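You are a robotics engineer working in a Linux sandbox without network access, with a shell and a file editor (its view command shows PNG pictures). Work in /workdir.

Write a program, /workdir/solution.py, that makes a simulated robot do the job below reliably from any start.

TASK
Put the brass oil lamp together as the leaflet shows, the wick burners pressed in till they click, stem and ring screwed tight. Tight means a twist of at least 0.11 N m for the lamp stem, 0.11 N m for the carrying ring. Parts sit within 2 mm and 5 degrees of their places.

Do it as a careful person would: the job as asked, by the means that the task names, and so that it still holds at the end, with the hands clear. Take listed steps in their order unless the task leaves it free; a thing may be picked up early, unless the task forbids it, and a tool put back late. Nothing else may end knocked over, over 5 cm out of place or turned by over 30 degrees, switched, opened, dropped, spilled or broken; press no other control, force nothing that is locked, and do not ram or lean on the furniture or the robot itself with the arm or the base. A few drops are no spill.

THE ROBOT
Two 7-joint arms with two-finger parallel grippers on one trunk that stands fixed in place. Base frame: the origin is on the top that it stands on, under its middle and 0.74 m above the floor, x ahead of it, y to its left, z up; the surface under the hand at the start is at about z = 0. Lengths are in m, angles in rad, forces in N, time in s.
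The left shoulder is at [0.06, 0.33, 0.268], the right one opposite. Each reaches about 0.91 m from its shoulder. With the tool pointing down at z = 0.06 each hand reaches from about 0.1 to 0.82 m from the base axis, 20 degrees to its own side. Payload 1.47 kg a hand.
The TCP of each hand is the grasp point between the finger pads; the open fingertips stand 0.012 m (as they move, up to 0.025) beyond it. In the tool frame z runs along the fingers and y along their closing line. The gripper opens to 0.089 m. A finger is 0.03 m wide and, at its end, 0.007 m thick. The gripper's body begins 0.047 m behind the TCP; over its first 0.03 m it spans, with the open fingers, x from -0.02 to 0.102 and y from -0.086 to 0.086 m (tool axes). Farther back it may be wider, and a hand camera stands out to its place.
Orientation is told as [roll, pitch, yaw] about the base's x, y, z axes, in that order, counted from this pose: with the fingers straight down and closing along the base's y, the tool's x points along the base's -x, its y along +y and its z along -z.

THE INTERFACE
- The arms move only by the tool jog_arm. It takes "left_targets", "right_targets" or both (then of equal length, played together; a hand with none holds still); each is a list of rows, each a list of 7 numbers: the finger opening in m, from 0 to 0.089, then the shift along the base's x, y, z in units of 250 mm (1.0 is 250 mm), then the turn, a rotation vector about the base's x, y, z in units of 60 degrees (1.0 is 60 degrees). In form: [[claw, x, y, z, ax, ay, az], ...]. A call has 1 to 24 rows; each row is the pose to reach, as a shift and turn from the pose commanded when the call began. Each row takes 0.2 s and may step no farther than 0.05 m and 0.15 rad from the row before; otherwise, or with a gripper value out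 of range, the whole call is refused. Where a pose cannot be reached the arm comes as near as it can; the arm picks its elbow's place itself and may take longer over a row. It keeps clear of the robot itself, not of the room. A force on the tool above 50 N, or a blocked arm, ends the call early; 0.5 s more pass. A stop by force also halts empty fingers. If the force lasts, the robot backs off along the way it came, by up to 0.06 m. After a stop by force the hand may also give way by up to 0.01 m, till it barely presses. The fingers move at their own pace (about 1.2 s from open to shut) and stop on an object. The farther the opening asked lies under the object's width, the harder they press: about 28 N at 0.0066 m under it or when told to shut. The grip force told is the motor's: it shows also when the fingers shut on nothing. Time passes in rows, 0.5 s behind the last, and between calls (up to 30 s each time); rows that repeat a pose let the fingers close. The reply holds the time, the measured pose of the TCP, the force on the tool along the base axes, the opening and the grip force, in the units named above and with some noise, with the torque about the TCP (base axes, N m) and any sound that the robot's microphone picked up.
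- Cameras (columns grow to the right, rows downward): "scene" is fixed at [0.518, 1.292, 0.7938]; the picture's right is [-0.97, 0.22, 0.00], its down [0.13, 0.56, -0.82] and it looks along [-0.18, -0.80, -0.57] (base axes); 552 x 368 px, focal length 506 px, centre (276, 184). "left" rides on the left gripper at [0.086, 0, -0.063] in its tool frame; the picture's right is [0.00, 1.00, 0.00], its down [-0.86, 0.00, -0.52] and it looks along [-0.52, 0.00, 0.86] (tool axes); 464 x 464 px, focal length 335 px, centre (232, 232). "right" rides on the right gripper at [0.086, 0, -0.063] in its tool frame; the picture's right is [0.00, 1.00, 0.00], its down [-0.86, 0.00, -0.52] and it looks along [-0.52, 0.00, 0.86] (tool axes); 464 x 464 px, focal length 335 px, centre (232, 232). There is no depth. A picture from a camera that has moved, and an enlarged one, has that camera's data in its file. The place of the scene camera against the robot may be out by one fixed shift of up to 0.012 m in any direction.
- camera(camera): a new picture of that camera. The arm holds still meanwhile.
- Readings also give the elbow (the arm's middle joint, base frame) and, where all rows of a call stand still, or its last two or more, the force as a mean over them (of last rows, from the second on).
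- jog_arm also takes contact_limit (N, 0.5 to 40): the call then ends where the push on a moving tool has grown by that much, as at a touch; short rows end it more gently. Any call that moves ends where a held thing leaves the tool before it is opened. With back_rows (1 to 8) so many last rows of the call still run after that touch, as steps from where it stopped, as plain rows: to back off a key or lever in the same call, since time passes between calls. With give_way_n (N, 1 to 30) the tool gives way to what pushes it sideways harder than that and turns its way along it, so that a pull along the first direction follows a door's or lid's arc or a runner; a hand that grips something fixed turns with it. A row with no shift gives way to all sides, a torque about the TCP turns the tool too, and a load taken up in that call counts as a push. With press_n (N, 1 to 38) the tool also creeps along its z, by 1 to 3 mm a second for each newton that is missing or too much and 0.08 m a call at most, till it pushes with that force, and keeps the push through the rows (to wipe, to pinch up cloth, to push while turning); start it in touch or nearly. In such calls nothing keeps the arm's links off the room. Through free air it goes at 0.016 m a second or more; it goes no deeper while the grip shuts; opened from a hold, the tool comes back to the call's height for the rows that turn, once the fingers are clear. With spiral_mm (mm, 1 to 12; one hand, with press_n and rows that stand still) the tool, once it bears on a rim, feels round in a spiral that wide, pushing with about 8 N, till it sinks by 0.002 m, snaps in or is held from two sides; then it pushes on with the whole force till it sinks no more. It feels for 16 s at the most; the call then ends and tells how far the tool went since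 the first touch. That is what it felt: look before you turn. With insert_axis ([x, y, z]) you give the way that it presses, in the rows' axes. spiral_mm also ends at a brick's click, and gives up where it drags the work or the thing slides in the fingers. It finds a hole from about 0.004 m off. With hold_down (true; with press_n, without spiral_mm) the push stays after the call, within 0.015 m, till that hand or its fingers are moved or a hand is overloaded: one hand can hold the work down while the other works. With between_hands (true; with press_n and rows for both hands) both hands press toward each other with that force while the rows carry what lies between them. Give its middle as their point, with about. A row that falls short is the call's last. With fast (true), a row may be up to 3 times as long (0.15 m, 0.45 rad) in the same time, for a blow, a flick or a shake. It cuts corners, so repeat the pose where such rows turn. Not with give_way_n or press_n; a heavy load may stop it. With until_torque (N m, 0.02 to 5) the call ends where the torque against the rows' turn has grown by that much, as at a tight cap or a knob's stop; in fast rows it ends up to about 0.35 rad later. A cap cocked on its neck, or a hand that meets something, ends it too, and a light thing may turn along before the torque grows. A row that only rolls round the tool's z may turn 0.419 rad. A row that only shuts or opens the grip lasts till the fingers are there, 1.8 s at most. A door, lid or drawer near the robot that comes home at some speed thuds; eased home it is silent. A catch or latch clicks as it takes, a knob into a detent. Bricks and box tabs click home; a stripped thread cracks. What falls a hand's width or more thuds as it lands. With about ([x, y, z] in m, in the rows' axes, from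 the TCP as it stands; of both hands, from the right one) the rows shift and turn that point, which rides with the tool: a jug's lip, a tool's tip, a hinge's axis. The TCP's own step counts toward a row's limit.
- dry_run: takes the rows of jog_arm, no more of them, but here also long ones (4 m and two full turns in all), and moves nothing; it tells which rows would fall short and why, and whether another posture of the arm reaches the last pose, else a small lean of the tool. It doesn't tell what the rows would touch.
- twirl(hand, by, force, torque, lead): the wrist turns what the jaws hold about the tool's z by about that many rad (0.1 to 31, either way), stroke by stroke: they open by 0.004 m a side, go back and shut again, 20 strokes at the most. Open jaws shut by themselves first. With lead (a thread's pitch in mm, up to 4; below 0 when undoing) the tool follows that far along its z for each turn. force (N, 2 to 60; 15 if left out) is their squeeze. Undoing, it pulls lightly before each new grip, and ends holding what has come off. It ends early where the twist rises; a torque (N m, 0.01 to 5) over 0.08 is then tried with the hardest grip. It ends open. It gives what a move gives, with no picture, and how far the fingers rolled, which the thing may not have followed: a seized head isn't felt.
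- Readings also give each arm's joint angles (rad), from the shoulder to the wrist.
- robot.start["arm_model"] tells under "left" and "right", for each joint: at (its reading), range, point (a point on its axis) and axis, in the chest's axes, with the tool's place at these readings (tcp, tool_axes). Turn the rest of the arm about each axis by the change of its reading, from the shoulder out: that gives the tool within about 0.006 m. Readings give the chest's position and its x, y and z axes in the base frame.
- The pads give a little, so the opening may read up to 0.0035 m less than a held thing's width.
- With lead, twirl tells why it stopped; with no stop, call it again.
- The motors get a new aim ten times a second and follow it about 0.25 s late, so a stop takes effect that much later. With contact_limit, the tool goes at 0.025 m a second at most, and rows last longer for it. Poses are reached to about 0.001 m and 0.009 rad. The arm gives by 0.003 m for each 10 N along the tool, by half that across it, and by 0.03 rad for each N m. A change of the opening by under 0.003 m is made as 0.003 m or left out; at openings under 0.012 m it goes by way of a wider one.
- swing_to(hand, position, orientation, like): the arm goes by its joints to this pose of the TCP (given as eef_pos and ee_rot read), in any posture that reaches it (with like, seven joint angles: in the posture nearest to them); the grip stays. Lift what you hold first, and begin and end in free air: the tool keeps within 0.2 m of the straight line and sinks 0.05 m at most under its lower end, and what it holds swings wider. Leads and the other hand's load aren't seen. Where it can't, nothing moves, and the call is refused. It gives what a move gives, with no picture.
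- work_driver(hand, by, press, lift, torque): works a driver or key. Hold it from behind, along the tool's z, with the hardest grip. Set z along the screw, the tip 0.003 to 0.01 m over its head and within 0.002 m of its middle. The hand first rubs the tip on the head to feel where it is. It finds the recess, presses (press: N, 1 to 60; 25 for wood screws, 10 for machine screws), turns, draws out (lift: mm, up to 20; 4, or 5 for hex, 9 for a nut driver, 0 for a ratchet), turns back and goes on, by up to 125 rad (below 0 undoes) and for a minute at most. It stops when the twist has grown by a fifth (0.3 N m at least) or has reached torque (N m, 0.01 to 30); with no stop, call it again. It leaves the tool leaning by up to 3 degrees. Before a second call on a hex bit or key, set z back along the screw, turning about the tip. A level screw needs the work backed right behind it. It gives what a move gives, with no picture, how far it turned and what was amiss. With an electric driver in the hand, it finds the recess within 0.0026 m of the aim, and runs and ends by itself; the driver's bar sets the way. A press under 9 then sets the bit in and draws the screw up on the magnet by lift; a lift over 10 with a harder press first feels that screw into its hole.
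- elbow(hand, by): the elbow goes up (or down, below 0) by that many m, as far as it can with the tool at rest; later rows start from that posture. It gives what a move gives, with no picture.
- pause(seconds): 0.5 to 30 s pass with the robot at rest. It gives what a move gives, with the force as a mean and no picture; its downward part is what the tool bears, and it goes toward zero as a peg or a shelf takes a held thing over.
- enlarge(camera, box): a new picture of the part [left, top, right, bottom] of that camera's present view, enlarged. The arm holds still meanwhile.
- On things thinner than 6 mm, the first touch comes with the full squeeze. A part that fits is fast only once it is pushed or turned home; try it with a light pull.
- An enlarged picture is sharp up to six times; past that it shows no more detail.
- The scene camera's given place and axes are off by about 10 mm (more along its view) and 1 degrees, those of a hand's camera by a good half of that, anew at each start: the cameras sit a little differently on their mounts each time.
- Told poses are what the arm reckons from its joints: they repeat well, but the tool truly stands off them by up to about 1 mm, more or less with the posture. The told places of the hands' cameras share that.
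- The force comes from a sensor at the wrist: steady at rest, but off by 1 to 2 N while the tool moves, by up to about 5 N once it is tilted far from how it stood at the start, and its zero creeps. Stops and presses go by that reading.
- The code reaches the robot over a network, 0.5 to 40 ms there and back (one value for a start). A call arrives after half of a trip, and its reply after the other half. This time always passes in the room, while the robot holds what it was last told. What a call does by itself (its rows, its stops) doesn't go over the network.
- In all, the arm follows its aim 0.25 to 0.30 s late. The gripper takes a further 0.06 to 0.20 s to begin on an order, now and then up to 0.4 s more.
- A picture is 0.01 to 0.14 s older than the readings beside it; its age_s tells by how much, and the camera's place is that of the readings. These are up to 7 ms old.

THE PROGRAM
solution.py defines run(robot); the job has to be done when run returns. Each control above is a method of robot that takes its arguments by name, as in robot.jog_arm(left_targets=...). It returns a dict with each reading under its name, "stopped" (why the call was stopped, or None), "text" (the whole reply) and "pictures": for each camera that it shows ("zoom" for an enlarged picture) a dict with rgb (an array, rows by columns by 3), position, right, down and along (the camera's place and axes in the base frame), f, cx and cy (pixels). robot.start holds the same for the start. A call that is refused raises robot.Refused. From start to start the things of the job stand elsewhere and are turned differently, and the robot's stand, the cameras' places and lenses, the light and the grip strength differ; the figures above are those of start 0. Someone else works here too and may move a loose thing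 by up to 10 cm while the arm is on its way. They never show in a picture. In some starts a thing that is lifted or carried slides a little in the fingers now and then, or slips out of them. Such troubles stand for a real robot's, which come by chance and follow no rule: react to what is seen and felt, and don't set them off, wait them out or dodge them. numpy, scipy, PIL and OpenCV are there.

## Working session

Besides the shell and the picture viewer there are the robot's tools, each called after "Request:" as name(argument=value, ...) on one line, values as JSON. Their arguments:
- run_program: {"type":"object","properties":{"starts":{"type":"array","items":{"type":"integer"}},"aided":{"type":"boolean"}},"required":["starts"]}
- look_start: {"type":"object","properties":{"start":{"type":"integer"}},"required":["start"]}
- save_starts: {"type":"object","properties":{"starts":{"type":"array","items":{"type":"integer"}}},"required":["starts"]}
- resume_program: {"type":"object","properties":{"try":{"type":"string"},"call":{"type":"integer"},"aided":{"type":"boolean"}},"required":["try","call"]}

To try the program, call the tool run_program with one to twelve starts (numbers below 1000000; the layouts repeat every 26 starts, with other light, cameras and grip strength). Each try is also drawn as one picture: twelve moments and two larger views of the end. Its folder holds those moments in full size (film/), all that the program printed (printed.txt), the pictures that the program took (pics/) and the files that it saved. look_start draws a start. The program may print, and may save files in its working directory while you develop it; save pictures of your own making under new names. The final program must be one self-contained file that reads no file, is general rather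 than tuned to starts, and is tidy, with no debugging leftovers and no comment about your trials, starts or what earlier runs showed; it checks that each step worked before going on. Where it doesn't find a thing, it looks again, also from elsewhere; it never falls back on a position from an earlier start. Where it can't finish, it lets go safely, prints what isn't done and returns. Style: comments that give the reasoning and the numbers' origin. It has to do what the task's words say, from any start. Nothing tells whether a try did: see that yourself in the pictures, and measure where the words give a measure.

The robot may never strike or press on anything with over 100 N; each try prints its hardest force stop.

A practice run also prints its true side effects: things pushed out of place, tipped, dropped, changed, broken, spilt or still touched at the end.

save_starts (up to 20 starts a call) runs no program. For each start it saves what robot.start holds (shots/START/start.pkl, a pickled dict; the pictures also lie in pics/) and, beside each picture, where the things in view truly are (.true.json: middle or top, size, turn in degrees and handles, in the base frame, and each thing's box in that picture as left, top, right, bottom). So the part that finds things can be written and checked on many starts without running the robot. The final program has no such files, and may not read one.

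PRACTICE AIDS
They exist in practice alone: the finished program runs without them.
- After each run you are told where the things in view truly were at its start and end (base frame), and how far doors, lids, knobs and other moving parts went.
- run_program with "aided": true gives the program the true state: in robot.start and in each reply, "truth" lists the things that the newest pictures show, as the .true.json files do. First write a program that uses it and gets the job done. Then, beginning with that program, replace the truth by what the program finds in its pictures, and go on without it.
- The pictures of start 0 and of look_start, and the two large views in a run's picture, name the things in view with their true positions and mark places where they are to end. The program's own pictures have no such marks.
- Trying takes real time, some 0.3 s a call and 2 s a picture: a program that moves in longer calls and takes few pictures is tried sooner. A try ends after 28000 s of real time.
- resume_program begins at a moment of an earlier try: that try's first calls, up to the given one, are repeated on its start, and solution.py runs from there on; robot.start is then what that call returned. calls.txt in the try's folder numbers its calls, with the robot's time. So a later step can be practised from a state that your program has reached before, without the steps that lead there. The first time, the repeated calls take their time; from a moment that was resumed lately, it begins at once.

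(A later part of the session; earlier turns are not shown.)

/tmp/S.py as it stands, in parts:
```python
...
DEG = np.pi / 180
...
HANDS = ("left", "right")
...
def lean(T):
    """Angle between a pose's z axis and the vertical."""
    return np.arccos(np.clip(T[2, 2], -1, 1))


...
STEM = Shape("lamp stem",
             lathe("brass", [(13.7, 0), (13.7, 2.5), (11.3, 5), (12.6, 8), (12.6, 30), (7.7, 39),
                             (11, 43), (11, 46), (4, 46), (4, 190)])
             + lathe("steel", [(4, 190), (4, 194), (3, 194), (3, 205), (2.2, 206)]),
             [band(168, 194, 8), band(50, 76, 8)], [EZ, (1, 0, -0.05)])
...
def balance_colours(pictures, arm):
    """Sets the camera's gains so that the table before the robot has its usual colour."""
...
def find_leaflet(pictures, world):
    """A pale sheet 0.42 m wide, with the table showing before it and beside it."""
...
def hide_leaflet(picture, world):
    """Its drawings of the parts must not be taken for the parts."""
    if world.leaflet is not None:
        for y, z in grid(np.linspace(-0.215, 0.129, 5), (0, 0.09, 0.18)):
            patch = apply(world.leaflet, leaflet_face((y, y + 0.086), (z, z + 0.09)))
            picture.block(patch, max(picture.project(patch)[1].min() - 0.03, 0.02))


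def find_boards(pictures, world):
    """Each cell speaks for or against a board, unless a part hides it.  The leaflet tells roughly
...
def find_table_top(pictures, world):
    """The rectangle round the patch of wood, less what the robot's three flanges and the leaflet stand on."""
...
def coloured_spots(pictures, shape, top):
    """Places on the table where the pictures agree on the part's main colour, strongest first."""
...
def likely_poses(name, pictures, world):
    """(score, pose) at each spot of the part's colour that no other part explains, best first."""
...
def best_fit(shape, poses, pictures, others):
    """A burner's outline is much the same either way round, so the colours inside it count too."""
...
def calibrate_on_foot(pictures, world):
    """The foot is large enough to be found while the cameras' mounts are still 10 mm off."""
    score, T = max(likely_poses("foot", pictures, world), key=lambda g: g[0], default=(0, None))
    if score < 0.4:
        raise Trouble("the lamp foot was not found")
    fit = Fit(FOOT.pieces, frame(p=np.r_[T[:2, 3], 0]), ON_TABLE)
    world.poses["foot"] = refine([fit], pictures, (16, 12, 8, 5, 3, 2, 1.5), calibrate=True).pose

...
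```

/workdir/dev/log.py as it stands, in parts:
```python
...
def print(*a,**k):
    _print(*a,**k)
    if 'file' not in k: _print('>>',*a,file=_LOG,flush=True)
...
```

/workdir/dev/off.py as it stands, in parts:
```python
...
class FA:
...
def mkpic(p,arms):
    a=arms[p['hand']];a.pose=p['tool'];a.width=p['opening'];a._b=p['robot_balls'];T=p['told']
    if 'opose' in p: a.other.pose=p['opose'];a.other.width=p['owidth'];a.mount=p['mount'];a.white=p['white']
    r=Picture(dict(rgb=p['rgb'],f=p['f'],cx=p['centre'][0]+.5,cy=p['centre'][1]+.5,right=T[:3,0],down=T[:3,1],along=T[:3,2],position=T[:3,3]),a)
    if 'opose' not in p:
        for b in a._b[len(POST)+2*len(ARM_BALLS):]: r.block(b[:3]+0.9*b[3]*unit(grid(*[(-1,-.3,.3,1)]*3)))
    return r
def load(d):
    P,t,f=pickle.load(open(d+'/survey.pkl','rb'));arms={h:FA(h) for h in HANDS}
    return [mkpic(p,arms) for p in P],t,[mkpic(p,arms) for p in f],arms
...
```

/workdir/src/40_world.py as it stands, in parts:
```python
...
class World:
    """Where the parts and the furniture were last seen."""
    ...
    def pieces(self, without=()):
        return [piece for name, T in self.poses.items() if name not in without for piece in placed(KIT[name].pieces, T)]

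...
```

View /tmp/m.png

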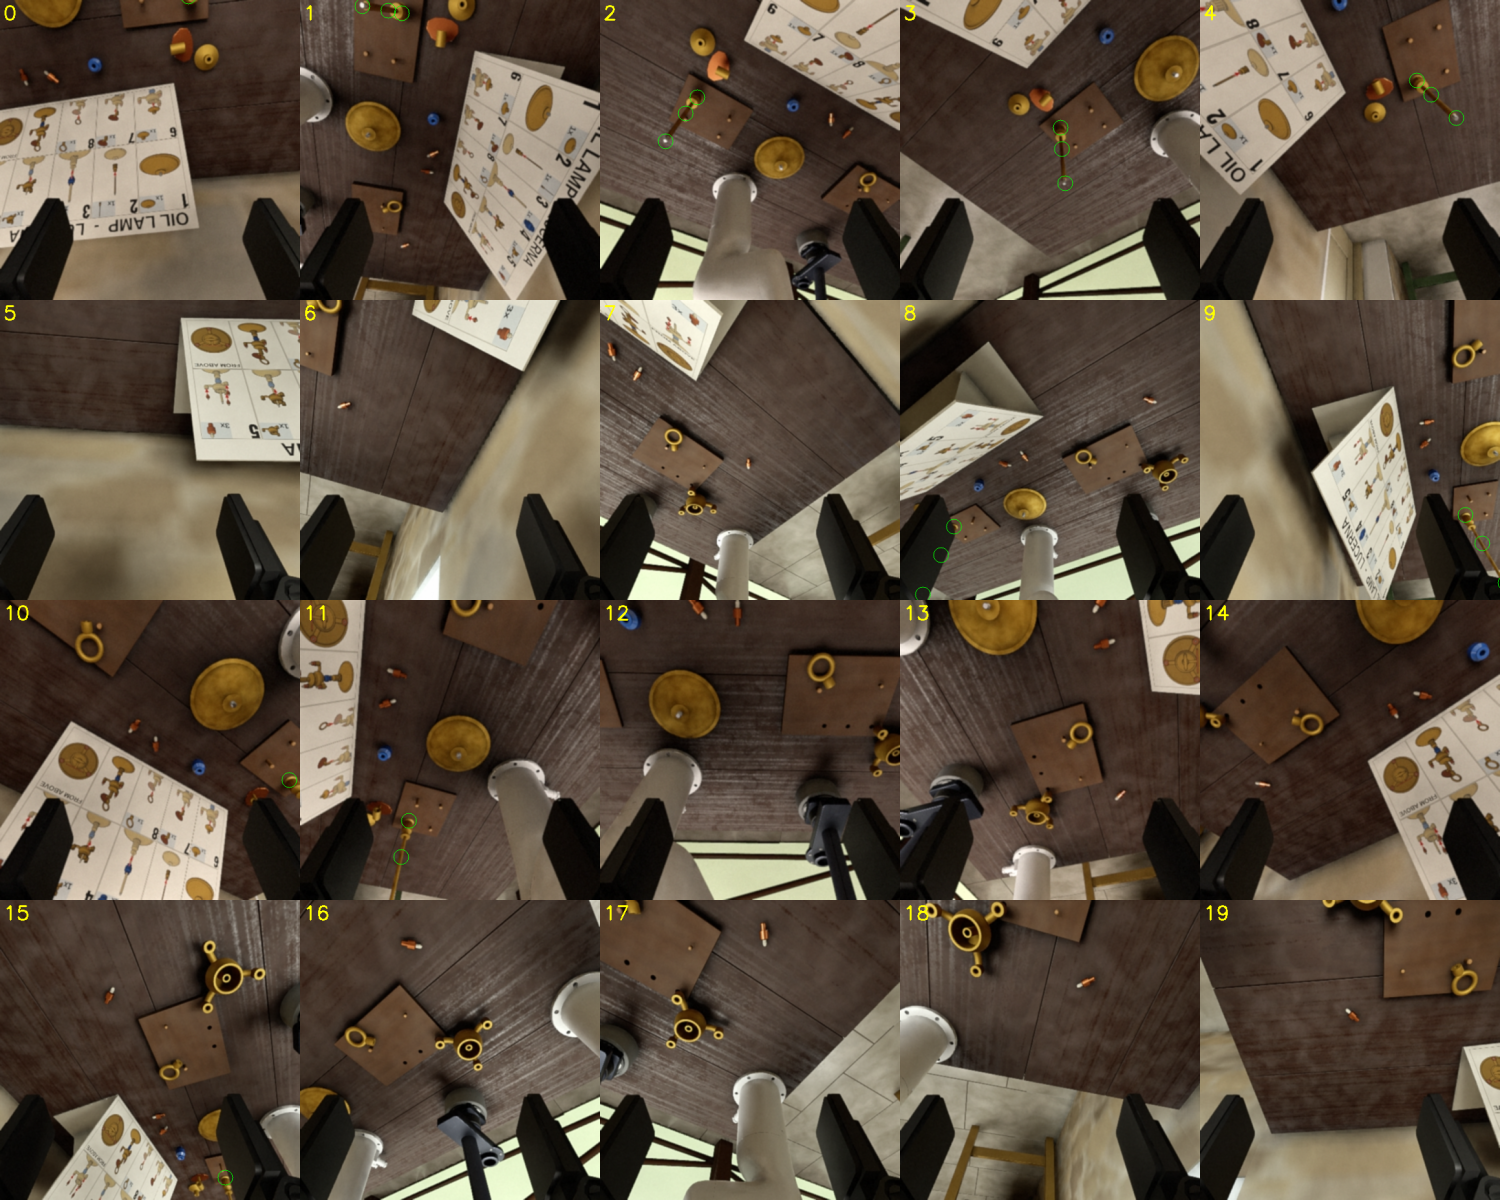

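```bash
cd /workdir && export OMP_NUM_THREADS=1 OPENBLAS_NUM_THREADS=1; cat > dev/resurvey.py <<'E'
exec(open('/workdir/dev/off.py').read())
def prep(run):
    d='/workdir/runs/'+run
    arms={h:FA(h) for h in HANDS}
    world=FA.world=World([np.array([.06,.33,0]),np.array([.06,-.33,0])])
    P=[mkpic(r,arms) for r in pickle.load(open(d+'/raw0.pkl','rb'))[:20]]
    for a in arms.values(): balance_colours(P,a)
    find_leaflet(P,world)
    for p in P: hide_leaflet(p,world)
    find_table_top(P,world);calibrate_on_foot(P,world);find_boards(P,world)
    return P,world,arms
def ps(T): return f"{np.round(T[:3,3]*1e3)} lean{lean(T)/DEG:.0f}"
E
cat > /tmp/s177.py <<'E'
exec(open('/workdir/dev/resurvey.py').read())
s=pickle.load(open('/workdir/runs/045_start177/state_68.pkl','rb'))
for n,T in s['world']['poses'].items(): print(n,ps(T))
for a in s['arms']: print(a['mount'][:3]*1e3,a['mount'][3:]/DEG,a['white'])
P,world,arms=prep('045_start177')
print([np.round(s[:2]*1e3) for s in coloured_spots(P,STEM,world.top)])
L=likely_poses('stem',P,world)
for sc,T in L[:8]:
    f=best_fit(STEM,[T],P,world.pieces())
    print(round(sc,2),ps(T),'->',round(f.quality,2),ps(f.pose),[(P.index(p),n) for p,n in f.support.items()])
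E
python3 -W ignore /tmp/s177.py; cat src/40_world.py
```

```text
foot [217. 284.  -0.] lean0
stem [260. 536.  12.] lean0
font [ 148. -113.    2.] lean5
shield [342. 498.  32.] lean90
lid [366. 571.   1.] lean1
ring [265.  28.  26.] lean96
bead [356. 345.   1.] lean0
burner 1 [384. 255.   7.] lean87
burner 2 [ 356. -138.    5.] lean84
burner 3 [350. 184.   6.] lean88
[-3.44  1.38 -0.7 ] [ 0.33 -0.39  0.04] [0.91 1.   1.07]
[ 8.18  2.56 -6.09] [-0.08  0.22  0.21] [1.   1.   1.03]
[array([254., 258.]), array([170., 298.]), array([ 166., -114.]), array([274.,  34.]), array([258., 538.]), array([338., 514.]), array([294.,  66.]), array([382., 574.]), array([ 94., -98.]), array([226., 898.]), array([ 206., -390.]), array([234., 822.]), array([254., 642.]), array([ 434., -390.]), array([258., 454.]), array([ 350., -378.]), array([246., 690.]), array([150., 614.]), array([430., 214.]), array([198., 542.]), array([206., 634.])]
0.56 [259. 537.   8.] lean0 -> 0.86 [260. 536.  12.] lean0 [(4, np.int64(150)), (2, np.int64(159)), (11, np.int64(157)), (3, np.int64(136)), (1, np.int64(175))]
0.15 [341. 511.  16.] lean0 -> 0.43 [341. 511.  14.] lean0 [(1, np.int64(87)), (4, np.int64(88)), (2, np.int64(66)), (0, np.int64(90)), (3, np.int64(42))]
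0.04 [ 152. -170.   30.] lean93 -> 0.22 [ 155. -171.   39.] lean99 [(17, np.int64(46)), (15, np.int64(40)), (12, np.int64(19)), (8, np.int64(36)), (14, np.int64(18))]
0.02 [271. 517.  30.] lean93 -> 0.23 [272. 514.  30.] lean89 [(2, np.int64(6)), (11, np.int64(34)), (4, np.int64(81)), (15, np.int64(51)), (3, np.int64(18))]
0.01 [262. 513.  30.] lean93 -> 0.2 [262. 514.  33.] lean97 [(2, np.int64(11)), (11, np.int64(51)), (4, np.int64(23)), (15, np.int64(60)), (3, np.int64(22))]
0.01 [ 169. -101.   30.] lean93 -> 0.26 [ 170. -100.   30.] lean94 [(15, np.int64(39)), (12, np.int64(39)), (17, np.int64(45)), (13, np.int64(25)), (7, np.int64(68))]
0.0 [257. 514.  30.] lean93 -> 0.36 [261. 514.  30.] lean80 [(2, np.int64(10)), (11, np.int64(157)), (4, np.int64(23)), (15, np.int64(80)), (3, np.int64(11))]
-0.0 [260. 941.  16.] lean0 -> 0.0 [260. 941.  16.] lean0 []
# ---------------------------------------------------------------- what stands in the way

def bar(back, half_width, fronts):
    """A block along x, from (x of its front, height) pairs."""
    return slices("steel", [np.array([(x, -half_width, z), (x, half_width, z), (back, half_width, z), (back, -half_width, z)])
                            for x, z in fronts])


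# The robot's fixed parts, measured from pictures: the mast of the camera post as balls (x, y, z, radius),
# the socket and clamp that it stands in, and an arm's base with its cable plugs.
POST = np.array([(*p, 0.026) for p in np.linspace((-0.01, 0, 0.1), (-0.15, 0, 0.7), 18)] + [(-0.14, 0, 0.77, 0.08)])
POST_BASE = lathe("steel", [(50, 0), (50, 45), (36, 75)]) + bar(-130, 26, [(55, 45), (82, 106)])
ARM_BASE = lathe("steel", [(63, 0), (63, 8), (49, 135)]) + bar(-100, 25, [(-40, 10), (-40, 50)])


class World:
    """Where the parts and the furniture were last seen."""

    def __init__(self, bases):
        self.poses = {}                        # parts that are not in a hand
        self.bases = bases                     # where the arms stand on the table
        self.stand = POST_BASE + [piece for base in bases for piece in placed(ARM_BASE, frame(p=base))]
        self.stand_points = thinned(np.vstack([skin(points, 4 * MM) for _, points in self.stand]), 3 * MM)
        self.columns = np.array([(*base[:2], z, 0.046) for base in bases for z in np.arange(0, 0.21, 0.025)])
        self.furniture = self.stand_points     # joined by points on the leaflet and the boards
        self.leaflet = None
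        self.boards = []
        self.top = None                        # map of the table top
        self.wall = (EX, 0.62)                 # (normal, distance), until the leaflet is seen
        self._tree = (None, None)

    def pieces(self, without=()):
        return [piece for name, T in self.poses.items() if name not in without for piece in placed(KIT[name].pieces, T)]

    def points(self, near, without=()):
        """Points on everything that a hand at this place could touch, dense where its fingers are."""
        clouds = [apply(T, KIT[name].cloud) for name, T in self.poses.items() if name not in without]
        return graded(np.vstack(clouds + [self.furniture]), near)

    def tree(self):
        key = (len(self.furniture), [(name, T.tobytes()) for name, T in self.poses.items()])
        if key != self._tree[0]:
            clouds = [apply(T, KIT[name].sparse) for name, T in self.poses.items()]
            self._tree = (key, cKDTree(thinned(np.vstack(clouds + [self.furniture, -EZ]), 0.007)))
        return self._tree[1]

    def distance(self, sets):
        """Least gap between each set of balls and the parts, furniture, table and wall."""
        things = self.tree().query(sets[..., :3], distance_upper_bound=0.11)[0]
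        return np.minimum((np.minimum(things, sets[..., 2]) - sets[..., 3]).min(1), self.wall_distance(sets))

    def wall_distance(self, sets):
        """Strings of chillies and garlic hang on it from 0.68 m upward, and stand out by 0.12 m."""
        hung = 0.12 * ramp(sets[..., 2] + sets[..., 3], 0.58, 0.7)
        return (self.wall[1] - hung - sets @ np.r_[self.wall[0], 1]).min(1)


def graded(points, near):
    away = norm(points - near)
    return np.vstack([points[away < 0.025], thinned(points[(away >= 0.025) & (away < 0.06)], 3 * MM),
                      thinned(points[(away >= 0.06) & (away < 0.26)], 6 * MM)])


def hand_gap(tool, boxes, points):
    """Finer than World.distance, for work close to things: the gripper's gap to the points."""
    close = inside(apply(inv(tool), points), boxes[:, 0].min(0) - 0.012, boxes[:, 1].max(0) + 0.012)
    return min(box_distance(boxes, close), 0.012)
```

```bash
cd /workdir && cat src/50_motion.py; cat dev/sw.py
```

```text
# ---------------------------------------------------------------- moving an arm

OPEN = 0.089
TRAVEL_GAP = 0.015
LOW_PARTS = 0.05        # hands travel above this height, in case a part has been moved under their way

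JOINT_WEIGHTS = (1, 1, 0.8, 0.8, 0.4, 0.4, 0.15)      # roughly how far each joint moves the hand

Load = namedtuple("Load", "name grip width")       # a part in the hand; grip is its pose in the tool frame


class NoWay(Trouble):
    """No route was found, or a move was refused; the arm stands in free air."""


class Arm:
    def __init__(self, robot, hand, readings, world):
        self.robot, self.hand, self.readings, self.world = robot, hand, readings, world
        self.kin = Kinematics(robot.start["arm_model"][hand], np.array(robot.start["chest position"]))
        self.other = None
        self.asked = OPEN              # the opening last asked for
        self.load = None
        self.clicks = 0                # heard during this arm's moves
        self.at_work = False           # it stands at the lamp, and must not be sent away
        self.parkings = []             # (posture, its balls) for standing out of the other arm's way
        self.aim, self.shunned, self.trail = None, [], []
        self.dice = np.random.default_rng(0)
        first = robot.start["pictures"][hand]
        self.camera = inv(self.pose) @ frame(np.c_[first["right"], first["down"], first["along"]], first["position"])
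        self.f, self.size = first["f"], len(first["rgb"])
        self.mount = np.zeros(6)       # correction of the camera's told place and axes
        self.white = np.ones(3, np.float32)      # gains that take out the camera's colour cast

    # -- readings

    def call(self, control, **arguments):
        try:
            reply = getattr(self.robot, control)(**arguments)
        except self.robot.Refused as why:
            raise NoWay(f"the {self.hand} arm refused {control}: {why}") from None
        self.readings.update(reply)
        self.clicks += any(word in str(reply.get("heard")) for word in ("click", "snap"))
        return reply

    def reading(self, name):
        return np.array(self.readings[f"{self.hand}_{name}"])

    @property
    def q(self):
        return self.reading("joint angles")

    @property
    def pose(self):
        R = Rotation.from_euler("xyz", self.reading("ee_rot")).as_matrix() @ tool_axes(0)
        return frame(R, self.reading("eef_pos"))

    @property
    def width(self):
        return float(self.reading("grip_width"))

    def force(self):
        self.call("pause", seconds=0.5)
        return self.reading("mean force")

    def twist(self, point):
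        """The torque on the tool about the vertical through a point."""
        force = self.force()
        return (self.reading("moment") + np.cross(self.pose[:3, 3] - point, force))[2]

    # -- clearance

    def with_load(self, balls):
        if self.load:
            points = apply(self.load.grip, thinned(KIT[self.load.name].sparse, 0.016))
            balls = np.vstack([balls, np.c_[points, np.full(len(points), 0.012)]])
        return balls

    def body(self, q=None):
        """All the balls of this arm in one posture."""
        links = self.kin.links(self.q if q is None else q)
        hand = riding(links[:, 7:] @ self.kin.tool, self.with_load(hand_balls(self.width)))
        return np.vstack([self.kin.balls(links)[0], hand[0]])

    def clearance(self, q, working=False, opening=None, planning=False):
        """Least gap of each posture to anything.  A working gripper's gap to things on the table
        is left to hand_gap.  In planning, the other arm is taken to make way if it can."""
        world, links, link = self.world, self.kin.links(q), ARM_BALLS[:, 0]
        arm, T = self.kin.balls(links), links[:, 7] @ self.kin.tool
        opening = self.width if opening is None else opening
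        hand, guard = riding(T[:, None], self.with_load(hand_balls(opening))), riding(T[:, None], guard_balls(opening))

        def from_link(first):
            return np.concatenate([arm[:, link >= first], hand], 1)

        def gaps_to(balls):
            return np.minimum(ball_gaps(from_link(2), balls), ball_gaps(guard, balls) + TRAVEL_GAP)

        others = [b for _, b in self.other.parkings] if planning and self.other.can_make_way else [self.other.body()]
        gaps = [np.max([gaps_to(balls) for balls in others], 0),
                ball_gaps(from_link(2), POST),
                ball_gaps(guard, world.columns) + 0.012,
                ball_gaps(guard, arm[:, (link == 1) | (link == 2)]) + 0.02,
                ball_gaps(from_link(5), arm[:, link <= 2]) + 0.008,       # the balls are about that much too large
                ball_gaps(hand, arm[:, (link == 3) | (link == 4)]) + 0.008,
                # swing_to takes some other posture if the elbow would end more than 0.03 m under the TCP,
                # and will not point the tool upward.
                self.kin.elbow(links)[:, 2] + 0.03 - T[:, 2, 3],
                0.25 * (0.3 - T[:, 2, 2])]
        if working:
            gaps += [world.distance(arm[:, link >= 1]), world.wall_distance(hand)]
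        else:
            gaps += [world.distance(from_link(1)), (hand[..., 2] - hand[..., 3]).min(1) - LOW_PARTS]
        return np.min(gaps, 0)

    def shun(self):
        """Makes the posture last aimed at dearer, so that a retry goes about it differently."""
        self.shunned += [] if self.aim is None else [self.aim]
        self.aim = None

    def distaste(self, q):
        """It is highest for the same posture, and still high for the same pose of the tool."""
        if not self.shunned:
            return 0
        tools = self.kin.tool_pose(q).reshape(q.shape[:-1] + (16,))
        return sum(np.exp(-(norm((q - p) * JOINT_WEIGHTS) / 0.25) ** 2)
                   + np.exp(-(norm(tools - self.kin.tool_pose(p).ravel()) / 0.12) ** 2) for p in self.shunned)

    # -- travel by the joints

    def waypoint(self, start, goal, n):
        """A posture to try in round n: somewhere above the straight way, or drawn in as when parked,
        or one that the arm came by."""
        if n % 5 == 4 and n // 5 < len(self.trail):
            return self.trail[-1 - n // 5]
        middle = start + self.dice.random() * (goal - start) + [0, -0.2, 0, -0.2, 0, 0, 0]
        q = self.dice.normal(middle, min(0.2 + n / 50, 1.2) * self.dice.uniform(0.4, 1))
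        if n > 20 and n % 5 < 2:
            q[[1, 3, 4, 5]] = self.dice.normal([-0.7 * np.cos(q[2]), 2.1, 0, 1.7], 0.25)
        return np.clip(q, self.kin.low + 0.1, self.kin.high - 0.1)

    def over_table(self, q):
        return on_plan(self.world.top, self.kin.tool_pose(q)[:, :3, 3]) > 0

    def route(self, goal, room=TRAVEL_GAP, rounds=600, over_table=False):
        """Postures to pass on a clear way to the goal: two trees are grown toward each other.
        A load is kept over the table if that can be done."""
        start = self.q
        if self.load and not over_table and self.over_table([start, goal]).all():
            with suppress(NoWay):
                return self.route(goal, room, rounds // 2, True)
        ends = self.clearance(np.array([start, goal]))

        def advance(a, b):
            """The postures from a toward b as far as they are clear, and whether that is all the way."""
            q = np.linspace(a, b, int(np.abs(b - a).max() / 0.04) + 2)
            # An end that stands close to something may be left and reached, with a growing gap.
            need = np.minimum(*(g - 0.003 + 0.03 * norm(q - e) for g, e in zip(ends, (start, goal))))
            for first in range(0, len(q), 16):
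                clear = self.clearance(q[first:first + 16]) >= need[first:first + 16].clip(None, room)
                if over_table:
                    clear &= self.over_table(q[first:first + 16])
                if not clear.all():
                    return q[:first + clear.argmin()], False
            return q, True

        def shortened(path):
            last = next((i for i in range(len(path) - 1, 1, -1) if advance(path[0], path[i])[1]), 1)
            return [path[last]] + (shortened(path[last:]) if last < len(path) - 1 else [])

        if advance(start, goal)[1]:
            return [goal]
        trees = [[start]], [[goal]]
        for n in range(rounds):
            target = self.waypoint(start, goal, n)
            for tree in trees[::1 if n % 2 else -1]:
                path = min(tree, key=lambda p: norm((p[-1] - target) * JOINT_WEIGHTS) + 0.1 * len(p))
                q, arrived = advance(path[-1], target)
                q = q if arrived else q[:-4]
                if len(q) < 3 or self.kin.strain(q[-1:])[0] > 1.2:
                    break
                target = q[-1]
                tree.append(path + [target])
            else:
                if arrived:
                    return shortened(trees[0][-1] + trees[1][-1][-2::-1])
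        raise NoWay(f"no clear way for the {self.hand} arm")

    def swing(self, goal, depth=0):
        """One straight stretch in joint space, cut up where swing_to would not take it whole."""
        start = self.q
        way = self.kin.tool_pose(np.linspace(start, goal, 15))
        p = way[:, :3, 3]
        if depth > 2 or (norm(p - np.linspace(p[0], p[-1], 15)).max() < 0.15 and p[:, 2].min() > p[[0, -1], 2].min() - 0.03):
            angles = roll_pitch_yaw(way[-1, :3, :3] @ tool_axes(0))
            try:
                reply = self.call("swing_to", hand=self.hand, position=p[-1].tolist(),
                                  orientation=angles.tolist(), like=goal.tolist())
            except NoWay:
                if depth > 4 or np.abs(goal - start).max() < 0.12:
                    raise
            else:
                if reply["stopped"]:
                    raise Trouble(f"the {self.hand} arm was stopped: {reply['stopped']}")
                if norm(self.body() - self.body(goal)).max() > 0.05:
                    raise NoWay(f"the {self.hand} arm took another posture")
                return
        self.swing((start + goal) / 2, depth + 1)
        self.swing(goal, depth + 1)

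    def go(self, goal):
        """If the robot will not take a route, one with more room is tried from where it got to."""
        if np.abs(goal - self.q).max() < 0.01:
            return
        if self.clearance(goal, working=True)[0] > 0.004:
            for room in (TRAVEL_GAP, 2 * TRAVEL_GAP):
                route = self.route(goal, room)
                with suppress(NoWay):
                    for q in route:
                        self.trail.append(self.q)
                        self.swing(q)
                    return
        raise NoWay(f"the {self.hand} arm cannot go there")

    def choose_parkings(self):
        """Drawn in and turned to its own side as far as the wall allows.  The shoulder bulges over
        things that lie near the base, so there is one posture for each way that it may point."""
        side = np.sign(self.kin.shoulder[1])
        choices = grid(np.radians([125, 90, 55, 10, -25, -45]), np.radians([0, 90, 180, 270]), [0.14, 0.06])
        q, owner = self.kin.postures([frame(tool_axes(side * out + yaw), self.kin.shoulder + 0.26 * level(side * out) + up * EZ)
                                      for out, yaw, up in choices], self.q)
        room, strain = self.clearance(q), self.kin.strain(q)
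        costs = strain + np.maximum(0, 0.05 - room) / 0.01 + np.abs(choices[owner] - (1.4, 0, 0.14)) @ (1, 0, 5) + 0.1 * np.abs(q[:, 6])
        tried = []
        for i in np.argsort(costs):
            if room[i] > 0.025 and strain[i] < 1 and all(abs(wrap(q[i, 0] - p[0])) > 0.9 for p, _ in self.parkings) \
                    and all(norm(q[i, :3] - p[:3]) > 0.8 for p in tried):
                tried.append(q[i])
                with suppress(NoWay):
                    self.route(q[i], rounds=80)
                    self.parkings.append((q[i], self.body(q[i])))

    @property
    def can_make_way(self):
        return bool(self.parkings) and not self.load and not self.at_work

    def make_room(self, postures, ample=False):
        """Has the other arm go to a near parking place, if it is in the way of any of these postures."""
        needed, other = np.vstack([self.body(q) for q in postures]), self.other

        def room(balls):
            return min(ball_gaps(needed, balls), 0.25 if ample else 0.08)

        present = room(other.body())
        if other.can_make_way and (ample or present < 0.04):
            for q, balls in sorted(other.parkings, key=lambda p: 0.003 * norm(p[0] - other.q) - room(p[1])):
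                with suppress(NoWay):
                    return other.go(q) if room(balls) > present else None
            raise NoWay(f"the {other.hand} arm cannot make way")

    def travel(self, postures):
        """Goes to the last of the postures, once there is room for all of them."""
        self.aim = postures[-1]
        self.make_room(postures)
        try:
            self.go(postures[-1])
        except NoWay:
            self.make_room([*postures, *np.linspace(self.q, postures[-1], 5)], ample=True)
            self.go(postures[-1])

    def postures_along(self, poses):
        return self.follow(self.q[None], [T[None] for T in poses])[0][0]

    def follow(self, q, poses):
        """The postures that the tool's straight way through the poses leads to from each of q."""
        steps, good = [q], np.ones(len(q), bool)
        for goals in poses:
            q, arrived = self.kin.solve(goals, q, 8)
            good &= arrived & (np.abs(q - steps[-1]).max(1) < 1.0)
            steps.append(q)
        return np.stack(steps, 1), good

    def best_postures(self, ways, opening):
        """For each way (equally long lists of tool poses): its cost, and its postures; the cost is
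        infinite where the arm cannot go that way."""
        ways = np.array(ways)
        costs, best = np.full(len(ways), np.inf), np.zeros(ways.shape[:2] + (7,))
        q, owner = self.kin.postures(ways[:, 0], self.q)
        if len(q):
            q, good = self.follow(q, ways[owner, 1:].swapaxes(0, 1))
            flat = q.reshape(-1, 7)
            room = self.clearance(flat, True, opening, planning=True).reshape(len(q), -1).min(1)
            strain = self.kin.strain(flat).reshape(len(q), -1).max(1)
            cost = (strain ** 2 + strain ** 6 + (np.maximum(0, 0.045 - room) / 0.028) ** 3
                    + 0.08 * norm((q[:, -1] - self.q) * JOINT_WEIGHTS) + self.kin.oddness(q[:, 0]) + self.distaste(q[:, -1]))
            for i in np.flatnonzero(good & (room > 0.008) & (strain < 1.2)):
                if cost[i] < costs[owner[i]]:
                    costs[owner[i]], best[owner[i]] = cost[i], q[i]
        return costs, best

    # -- straight moves of the tool

    def way_to(self, goal):
        here = self.pose
        return goal[:3, 3] - here[:3, 3], rotvec(goal[:3, :3] @ here[:3, :3].T)

    def rows(self, stages):
        return {f"{self.hand}_targets": [[self.asked, *(shift / 0.25).tolist(), *(turn / (60 * DEG)).tolist()]
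                                         for shift, turn in stages]}

    def jog(self, shift=(0, 0, 0), turn=(0, 0, 0), step=0.02, turn_step=0.12, rest=0, **options):
        """Shift and turn from the present aim, in even rows; rest adds rows that stand still."""
        shift, turn = np.array(shift, float), np.array(turn, float)
        count = max(1, int(np.ceil(max(norm(shift) / step, norm(turn) / turn_step))))
        done = 0
        while True:
            n = min(count - done, 24 - rest)
            shares = np.r_[1:n + 1, [n] * rest] / count
            reply = self.call("jog_arm", **self.rows((s * shift, s * turn) for s in shares), **options)
            done += n
            if reply["stopped"] or done == count:
                return reply

    def move(self, goal, **options):
        """Straight to a pose in free air."""
        for _ in range(2):
            reply = self.jog(*self.way_to(goal), **options)
            if reply["stopped"]:
                raise Trouble(f"the {self.hand} arm was stopped: {reply['stopped']}")
            distance, angle = gap(self.pose, goal)
            if distance < 2.5 * MM and angle < 1.2 * DEG:
                return
        raise Trouble(f"the {self.hand} arm fell short by {distance / MM:.0f} mm")

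    def check_way(self, *poses):
        """Asks the robot beforehand, since it would swerve from a straight way to keep clear of itself."""
        ends = [np.zeros((2, 3))] + [self.way_to(T) for T in poses]
        stages = [stage for a, b in zip(ends, ends[1:]) for stage in np.linspace(a, b, 5)[1:]]
        if "fall short" in self.robot.dry_run(**self.rows(stages))["text"]:
            raise NoWay(f"the {self.hand} arm cannot go straight there")

    def zero_in(self, goal):
        """Nearer than move gets it.  A joint that reverses jumps by up to a millimetre, so the
        sideways error is taken out by halves."""
        self.move(goal, contact_limit=4)
        for _ in range(4):
            error = (goal - self.pose)[:3, 3] * (1, 1, 0)
            if norm(error) > 0.35 * MM:
                self.jog(error / 2)

    def lower(self, height, limit, step=5 * MM, up=EZ):
        """Straight down to a height, or till the push has grown by limit; gives the way that is left."""
        self.jog((height - self.pose[2, 3]) * up, step=step, contact_limit=limit)
        return self.pose[2, 3] - height

    def grip(self, opening):
        self.asked = float(np.clip(opening, 0, OPEN))
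        self.jog(rest=1)

    @property
    def holding(self):
        """The pads give by up to 3.5 mm."""
        return bool(self.load) and self.width > self.load.width - min(7 * MM, 0.7 * self.load.width)

    def withdraw(self):
        """Straight out from among things, till the arm is free to swing: upward with a load,
        else along the fingers or upward, whichever leaves more room."""
        self.at_work = False
        here, boxes = self.pose, hand_boxes(self.width)
        points = self.world.points(apply(here, 0.015 * EZ))
        lengths = np.arange(0, 0.23, 0.01)
        best = (-np.inf, None)
        for way in [EZ] if self.load else [-here[:3, 2], unit(EZ - here[:3, 2]), EZ]:
            q = self.postures_along([shifted(here, way * d) for d in lengths[1:]])
            room = self.clearance(q)
            possible = np.minimum.accumulate((self.clearance(q, True) > min(0.004, room[0])) & (self.kin.slack(q) > 0.02))
            merit = np.where(possible, np.minimum(room, 0.022), -1) - 0.01 * lengths
            length = lengths[merit.argmax()]
            tightest = min(hand_gap(shifted(here, way * d), boxes, points) for d in np.arange(0.004, length + 0.005, 0.004))
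            best = max(best, (merit.max() + 10 * min(tightest, 3 * MM), way * length), key=lambda b: b[0])
        if norm(best[1]):
            self.jog(best[1], step=0.012)

import sys,pickle,glob;sys.path.insert(0,'/tmp')
from S import *
np.set_printoptions(precision=2,suppress=True,linewidth=220)
rows=[]
for f in sorted(glob.glob('/workdir/runs/%s*/swings.pkl'%sys.argv[1])):
    m,ch,SW=pickle.load(open(f,'rb'))
    K={h:Kinematics(m[h],np.array(ch)) for h in HANDS}
    for s in SW:
        if s['control']!='swing_to':continue
        k=s['k']=K[s['hand']];s['ok']=K['left' if s['hand']=='right' else 'right'];s['run']=f.split('/')[-2]
        s['dq']=np.abs(s['q1']-s['like']).max() if s['q1'] is not None else 9
        rows.append(s)
from PIL import Image,ImageDraw
def pts(k,q):
    L=k.links(q)[0];return np.array([apply(L[i],k.points[i]) for i in range(8)])
for s in rows:
    k=s['k'];P=pts(k,s['like']);s['sg']=sg=np.sign(k.shoulder[1])
    s['bad']=s['q1'] is None or norm(pts(k,s['q1'])[3]-P[3])>0.03 or s['dq']>1
    s['P']=P*(1,sg,1);s['T']=k.tool_pose(s['like'])[0]
    U,sv,V=np.linalg.svd(k.jacobian(k.links(s['like']))[0]);s['null']=V[-1];s['sv']=sv[-1]
def scat(fs,rs=None):
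    rs=sorted(rs or rows,key=lambda s:s['bad'])
    im=Image.new('RGB',(1500,500*((len(fs)+2)//3)),'white');d=ImageDraw.Draw(im)
    for i,(n,f) in enumerate(fs.items()):
        v=np.array([f(s) for s in rs]);lo,hi=v.min(0),v.max(0);ox,oy=i%3*500,i//3*500
        d.rectangle((ox+10,oy+20,ox+490,oy+490),outline='gray');d.text((ox+10,oy+5),f'{n} x{lo[0]:.2f}..{hi[0]:.2f} y{lo[1]:.2f}..{hi[1]:.2f}',fill='black')
        for s,(a,b) in zip(rs,(v-lo)/(hi-lo)):
            x,y=ox+10+a*480,oy+490-b*470;d.ellipse((x-2,y-2,x+2,y+2),fill='red' if s['bad'] else 'blue')
    im.save('/tmp/m.png')
```

```bash
cd /workdir && cat src/30_arm.py; cat > /tmp/s177.py <<'E'
import pickle,numpy as np
np.set_printoptions(precision=3,suppress=True,linewidth=200)
am,ch,SW=pickle.load(open('/workdir/runs/045_start177/swings.pkl','rb'))
for s in SW:
    if 61<=s['n']<=67:
        print(s['n'],s['hand'],'dt %.1f'%s.get('dt',0));print(' q0',s['q0']);print(' lk',s['like']);print(' q1',s['q1'])
        if s['n']==67: print(' share',(s['q1']-s['q0'])/(s['like']-s['q0']));print(' oq',s['oq'])
E
python3 /tmp/s177.py
```

```text
# ---------------------------------------------------------------- arm model

def chain(link, a, b, radius, count):
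    return [(link, *point, radius) for point in np.linspace(a, b, count)]


# Balls that cover the links as they show in the scene pictures: (joints that move the
# ball, x, y, z from the shoulder with all readings at zero, radius).
ARM_BALLS = np.array(
    chain(0, (0, 0, -0.11), (0, 0, -0.065), 0.051, 2)
    + chain(1, (0, 0, 0), (0, -0.06, 0), 0.062, 2)
    + chain(2, (0, -0.06, 0.06), (0, -0.05, 0.11), 0.058, 2)
    + chain(2, (0, 0, 0.12), (0, 0, 0.19), 0.056, 2)
    + chain(3, (0.025, 0, 0.245), (0.052, 0, 0.293), 0.058, 2)
    + chain(4, (0.052, 0.065, 0.293), (-0.025, 0.06, 0.38), 0.054, 3)
    + chain(4, (-0.025, 0.01, 0.41), (-0.025, 0, 0.47), 0.052, 2)
    + chain(5, (-0.025, 0.025, 0.51), (-0.025, 0.05, 0.635), 0.048, 4)
    + chain(6, (-0.025, 0, 0.635), (-0.1, 0, 0.66), 0.052, 3)
    + chain(6, (-0.101, 0, 0.71), (-0.101, 0, 0.71), 0.046, 1))


class Kinematics:
    """One arm's joints as screws, taken from the start's arm model."""

    def __init__(self, model, chest):
        points = np.array(model["point"] + [model["tcp"]]) + chest
        axes = unit(np.array(model["axis"] + model["tool_axes"]))
        for i, reading in enumerate(model["at"]):
            R = rot(-axes[i] * reading)
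            points[i + 1:] = (points[i + 1:] - points[i]) @ R.T + points[i]
            axes[i + 1:] = axes[i + 1:] @ R.T
        self.points, self.axes = points, axes
        self.shoulder = points[0]
        self.tool = frame(rot(rotvec(axes[7:].T)), points[7])
        self.low, self.high = np.array(model["range"]).T
        self.cross = [np.cross(np.eye(3), a) for a in axes[:7]]
        self.sense = axes[0, 2]
        # A stock of easy postures with the hand low over the table, to start searches from.
        q = np.random.default_rng(0).uniform(self.low, self.high, (50000, 7)) * (0, 1, 1, 1, 1, 1, 0)
        q = np.vstack([q * (1, 1, share, 1, 1, 1, 1) for share in (1, 0.5, -0.4)])
        q = np.vstack([self.usable(batch) for batch in np.array_split(q, 30)])
        headings, rest = self.bearing(self.tool_pose(q))
        q[:, 0] = -self.sense * headings
        self.stock, self.stock_index = q, cKDTree(rest)

    def usable(self, q):
        links = self.links(q)
        T, elbow = links[:, 7] @ self.tool, self.elbow(links)[:, 2]
        q = q[(T[:, 2, 2] < 0.3) & (T[:, 2, 3] > -0.06) & (T[:, 2, 3] < elbow + 0.03) & (elbow > 0.2)]
        return q[self.strain(q) < 1.1]

    def links(self, q):
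        """For n postures, the motion of each link from its zero pose: n x 8 x 4 x 4."""
        q = np.atleast_2d(q)
        out = np.tile(np.eye(4), (len(q), 8, 1, 1))
        step = out[:, 0].copy()
        for i, K in enumerate(self.cross):
            angle = q[:, i, None, None]
            R = np.eye(3) + np.sin(angle) * K + (1 - np.cos(angle)) * (K @ K)
            step[:, :3, :3], step[:, :3, 3] = R, self.points[i] - R @ self.points[i]
            out[:, i + 1] = out[:, i] @ step
        return out

    def tool_pose(self, q):
        return self.links(q)[:, 7] @ self.tool

    def balls(self, links):
        at_zero = ARM_BALLS[:, 1:] * [1, np.sign(self.shoulder[1]), 1, 1] + np.r_[self.shoulder, 0]
        return riding(links[:, ARM_BALLS[:, 0].astype(int)], at_zero)

    def elbow(self, links):
        return links[:, 3, :3] @ np.r_[self.points[3], 1]

    def jacobian(self, links):
        """Tool speed for each joint's speed; turns are weighed with a 0.3 m lever."""
        R, p = links[:, :7, :3, :3], links[:, :7, :3, 3]
        axes = np.einsum("njab,jb->nja", R, self.axes[:7])
        points = np.einsum("njab,jb->nja", R, self.points[:7]) + p
        tcp = (links[:, 7] @ self.tool)[:, None, :3, 3]
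        return np.concatenate([np.cross(axes, tcp - points), 0.3 * axes], 2).transpose(0, 2, 1)

    def solve(self, goals, seeds, rounds):
        """Damped least squares from each seed to its goal: the postures, and which arrived."""
        q = np.atleast_2d(seeds).astype(float)
        goals = np.broadcast_to(goals, (len(q), 4, 4))
        busy = np.arange(len(q))
        for _ in range(rounds):
            links = self.links(q[busy])
            T, goal = links[:, 7] @ self.tool, goals[busy]
            error = np.c_[goal[:, :3, 3] - T[:, :3, 3],
                          0.3 * rotvec(goal[:, :3, :3] @ T[:, :3, :3].transpose(0, 2, 1))]
            far = norm(error) > 1e-4
            busy, error = busy[far], error[far]
            if not len(busy):
                break
            J = self.jacobian(links[far])
            damping = (1e-5 + 0.02 * norm(error) ** 2)[:, None, None] * np.eye(6)
            step = (J.transpose(0, 2, 1) @ np.linalg.solve(J @ J.transpose(0, 2, 1) + damping, error[..., None]))[..., 0]
            q[busy] += step / np.maximum(1, np.abs(step).max(1) / 0.7)[:, None]
        arrived = np.ones(len(q), bool)
        arrived[busy] = False
        return q, arrived

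    def bearing(self, tools):
        """Splits tool poses into the wrist's heading from the shoulder, and what neither the first
        nor the last joint changes."""
        wrist = tools[:, :3, 3] - 0.25 * tools[:, :3, 2] - self.shoulder
        out, z = unit(wrist * (1, 1, 0)), 0.25 * tools[:, :3, 2]
        return heading(wrist.T), np.c_[norm(wrist[:, :2]), wrist[:, 2], (z * out).sum(1), np.cross(out, z)[:, 2], z[:, 2]]

    def postures(self, goals, present, count=16):
        """Postures for each goal, solved from the present one and from the nearest ones in stock.
        Gives the postures and the goal that each belongs to."""
        goals = np.array(goals)
        headings, rest = self.bearing(goals)
        seeds = self.stock[self.stock_index.query(rest, count)[1]]
        seeds[..., 0] += self.sense * headings[:, None]
        seeds[:, -1] = present
        owner = np.repeat(np.arange(len(goals)), count)
        seeds, goals = seeds.reshape(-1, 7), goals[owner]
        offset = self.tool_pose(seeds)[:, :3, :3].transpose(0, 2, 1) @ goals[:, :3, :3]
        seeds[:, 6] += self.sense * np.arctan2(offset[:, 1, 0] - offset[:, 0, 1], offset[:, 0, 0] + offset[:, 1, 1])
        q, arrived = self.solve(goals, seeds, 12)
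        centre = (self.low + self.high) / 2
        q = wrap(q - centre) + centre
        keep = arrived & (self.slack(q) > 0.05)
        return q[keep], owner[keep]

    def slack(self, q):
        return np.minimum(q - self.low, self.high - q).min(-1)

    def oddness(self, q):
        """A mild cost for leaving the usual way to stand, with the elbow up and the wrist bent down."""
        return 1.5 * np.maximum(0, 0.45 - self.elbow(self.links(q))[:, 2]) + 0.3 * ramp(np.abs(q[:, [2, 4]]), 1.4, 2.4).sum(1)

    def strain(self, q):
        """0 for an easy posture; 1 at 0.1 rad from a joint's end, or close to a singularity.  It is higher
        still with the wrist bent backward, where swing_to tends to refuse or to take another posture."""
        least = np.linalg.svd(self.jacobian(self.links(q)), compute_uv=False)[:, -1]
        backward = 1.3 * ramp(-q[:, 5], -0.2, 0.3) * ramp(np.cos(q[:, 4]), 0, 0.5)
        return norm(np.c_[np.maximum(0, 0.4 - self.slack(q)) / 0.3, np.maximum(0, 0.09 - least) / 0.05, backward])


def fingertip(opening):
    """How far the fingertips stand beyond the TCP: they swing on 55 mm links, from 12 mm
    when open to 25 mm at most."""
    return np.sqrt(0.055 ** 2 - (opening / 2 - 0.009) ** 2) - 0.030


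def hand_boxes(opening, shut_to=None):
    """The gripper as boxes (low corner, high corner) in the tool frame, measured from pictures
    taken by the other hand.  With shut_to they cover the fingers' way to that opening."""
    inner, half = (opening if shut_to is None else shut_to) / 2, opening / 2
    tip, short = max(fingertip(opening), fingertip(2 * inner)), fingertip(opening)
    finger = [[(-0.015, inner, short - 0.041), (0.015, half + 0.007, tip)],
              [(-0.009, inner + 0.007, short - 0.041), (0.009, half + 0.015, tip - 0.009)],
              [(-0.014, inner + 0.003, short - 0.055), (0.014, half + 0.024, tip - 0.040)],
              [(-0.014, 0.008 + 0.4 * inner, -0.078), (0.014, min(half + 0.053, 0.087), tip - 0.053)]]
    other = [[(a[0], -b[1], a[2]), (b[0], -a[1], b[2])] for a, b in finger]
    body = [[(-0.024, -0.053, -0.080), (0.024, 0.053, -0.047)],
            [(-0.039, -0.053, -0.160), (0.039, 0.053, -0.080)],
            [(-0.057, -0.030, -0.121), (-0.030, 0.030, -0.081)],   # the box opposite the camera
            [(0.075, -0.014, -0.100), (0.112, 0.014, -0.064)],     # the camera
            [(0.035, -0.006, -0.135), (0.080, 0.006, -0.090)]]     # its bracket
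    return np.array(finger + other + body)


def box_corners(box):
    return np.array(list(itertools.product(*box.T)))


def box_distance(boxes, points):
    """Least distance of the points from the boxes; below 0 inside."""
    if not len(points):
        return 1.0
    out = np.maximum(boxes[:, None, 0] - points, points - boxes[:, None, 1])
    return (norm(np.maximum(out, 0)) + np.minimum(out.max(-1), 0)).min()


def box_entry(box, eye, rays):
    """How far along each ray from the eye the box begins, in ray lengths; infinite for a miss."""
    ends = (box - eye)[:, None] / np.where(np.abs(rays) < 1e-9, 1e-9, rays)
    enter, leave = ends.min(0).max(1), ends.max(0).min(1)
    return np.where((enter < leave) & (enter > 0), enter, np.inf)


def hand_balls(opening):
    """A coarser cover of the gripper, for travel: (x, y, z, radius) in the tool frame."""
    half = opening / 2
    fingers = [(0, s * y, z, r) for s in (-1, 1) for y, z, r in
               ((half + 0.004, 0.008, 0.021), (half + 0.01, -0.02, 0.02), (half + 0.027, -0.05, 0.024))]
    body = [(0, y, z, r) for y in (-0.022, 0.022) for z, r in ((-0.075, 0.038), (-0.125, 0.044))]
    return np.array(fingers + body + [(-0.035, 0, -0.1, 0.036), (0.094, 0, -0.082, 0.024), (0.06, 0, -0.11, 0.02)])


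def guard_balls(opening):
    """The wider cover that the robot keeps off its own body, to about 8 mm, as probed with dry_run."""
    fingers = [(0, s * y, z, r) for s in (-1, 1) for y, z, r in ((opening / 2 + 0.02, -0.003, 0.042), (0.07, -0.033, 0.04))]
    return np.array(fingers + [(-0.005, 0, -0.096, 0.069), (0.086, 0, -0.096, 0.048)])


def riding(T, balls):
    """The balls moved by each of n sets of poses (n x 1 or n x one for each ball): n x balls x 4."""
    centres = (T[..., :3, :3] * balls[:, None, :3]).sum(-1) + T[..., :3, 3]
    return np.concatenate([centres, np.broadcast_to(balls[:, 3:], centres[..., :1].shape)], -1)


def ball_gaps(sets, others):
    """Least gap between each of n sets of balls and other balls (the same for all, or n sets)."""
    a, b = sets[..., :3], others[..., :3]
    squares = (a ** 2).sum(-1)[..., None] + (b ** 2).sum(-1)[..., None, :] - 2 * a @ b.swapaxes(-1, -2)
    return (np.sqrt(np.maximum(squares, 0)) - sets[..., 3:] - others[..., None, :, 3]).min((-1, -2))


61 left dt 2.1
 q0 [-1.955 -0.094 -0.874  1.927 -0.003  1.742 -0.906]
 lk [-2.786 -0.748  0.331  2.098  0.227  1.758 -0.314]
 q1 [-2.667 -0.73   0.271  2.107  0.182  1.74  -0.246]
62 right dt 2.9
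 q0 [1.068 0.599 0.145 1.337 0.131 1.22  1.492]
 lk [ 0.472  0.809  0.856  1.306 -0.046  0.09   1.61 ]
 q1 [0.487 0.798 0.838 1.309 0.012 0.086 1.571]
63 right dt 2.3
 q0 [0.487 0.798 0.838 1.309 0.012 0.086 1.571]
 lk [ 0.545  0.694  1.148  2.017  1.328 -0.739  1.152]
 q1 [ 0.567  0.667  1.112  2.028  1.319 -0.716  1.187]
64 right dt 1.1
 q0 [ 0.567  0.667  1.112  2.028  1.319 -0.716  1.187]
 lk [ 0.569  0.862  1.407  1.945  1.615 -1.116  1.529]
 q1 [ 0.579  0.819  1.374  1.948  1.644 -1.073  1.525]
66 left dt 3.3
 q0 [-2.665 -0.728  0.269  2.105  0.182  1.74  -0.248]
 lk [-0.634 -0.232 -0.808  2.037  0.323  1.895 -0.221]
 q1 [-0.632 -0.23  -0.808  2.035  0.323  1.897 -0.218]
67 left dt 2.2
 q0 [-0.632 -0.23  -0.808  2.035  0.323  1.897 -0.218]
 lk [ 1.319 -0.461 -1.373  2.605 -0.18   1.594  0.507]
 q1 [-0.4    0.49  -0.922  2.286  0.686  2.012 -0.953]
 share [ 0.119 -3.116  0.202  0.441 -0.722 -0.38  -1.013]
 oq [ 0.581  0.819  1.374  1.946  1.646 -1.075  1.524]
```

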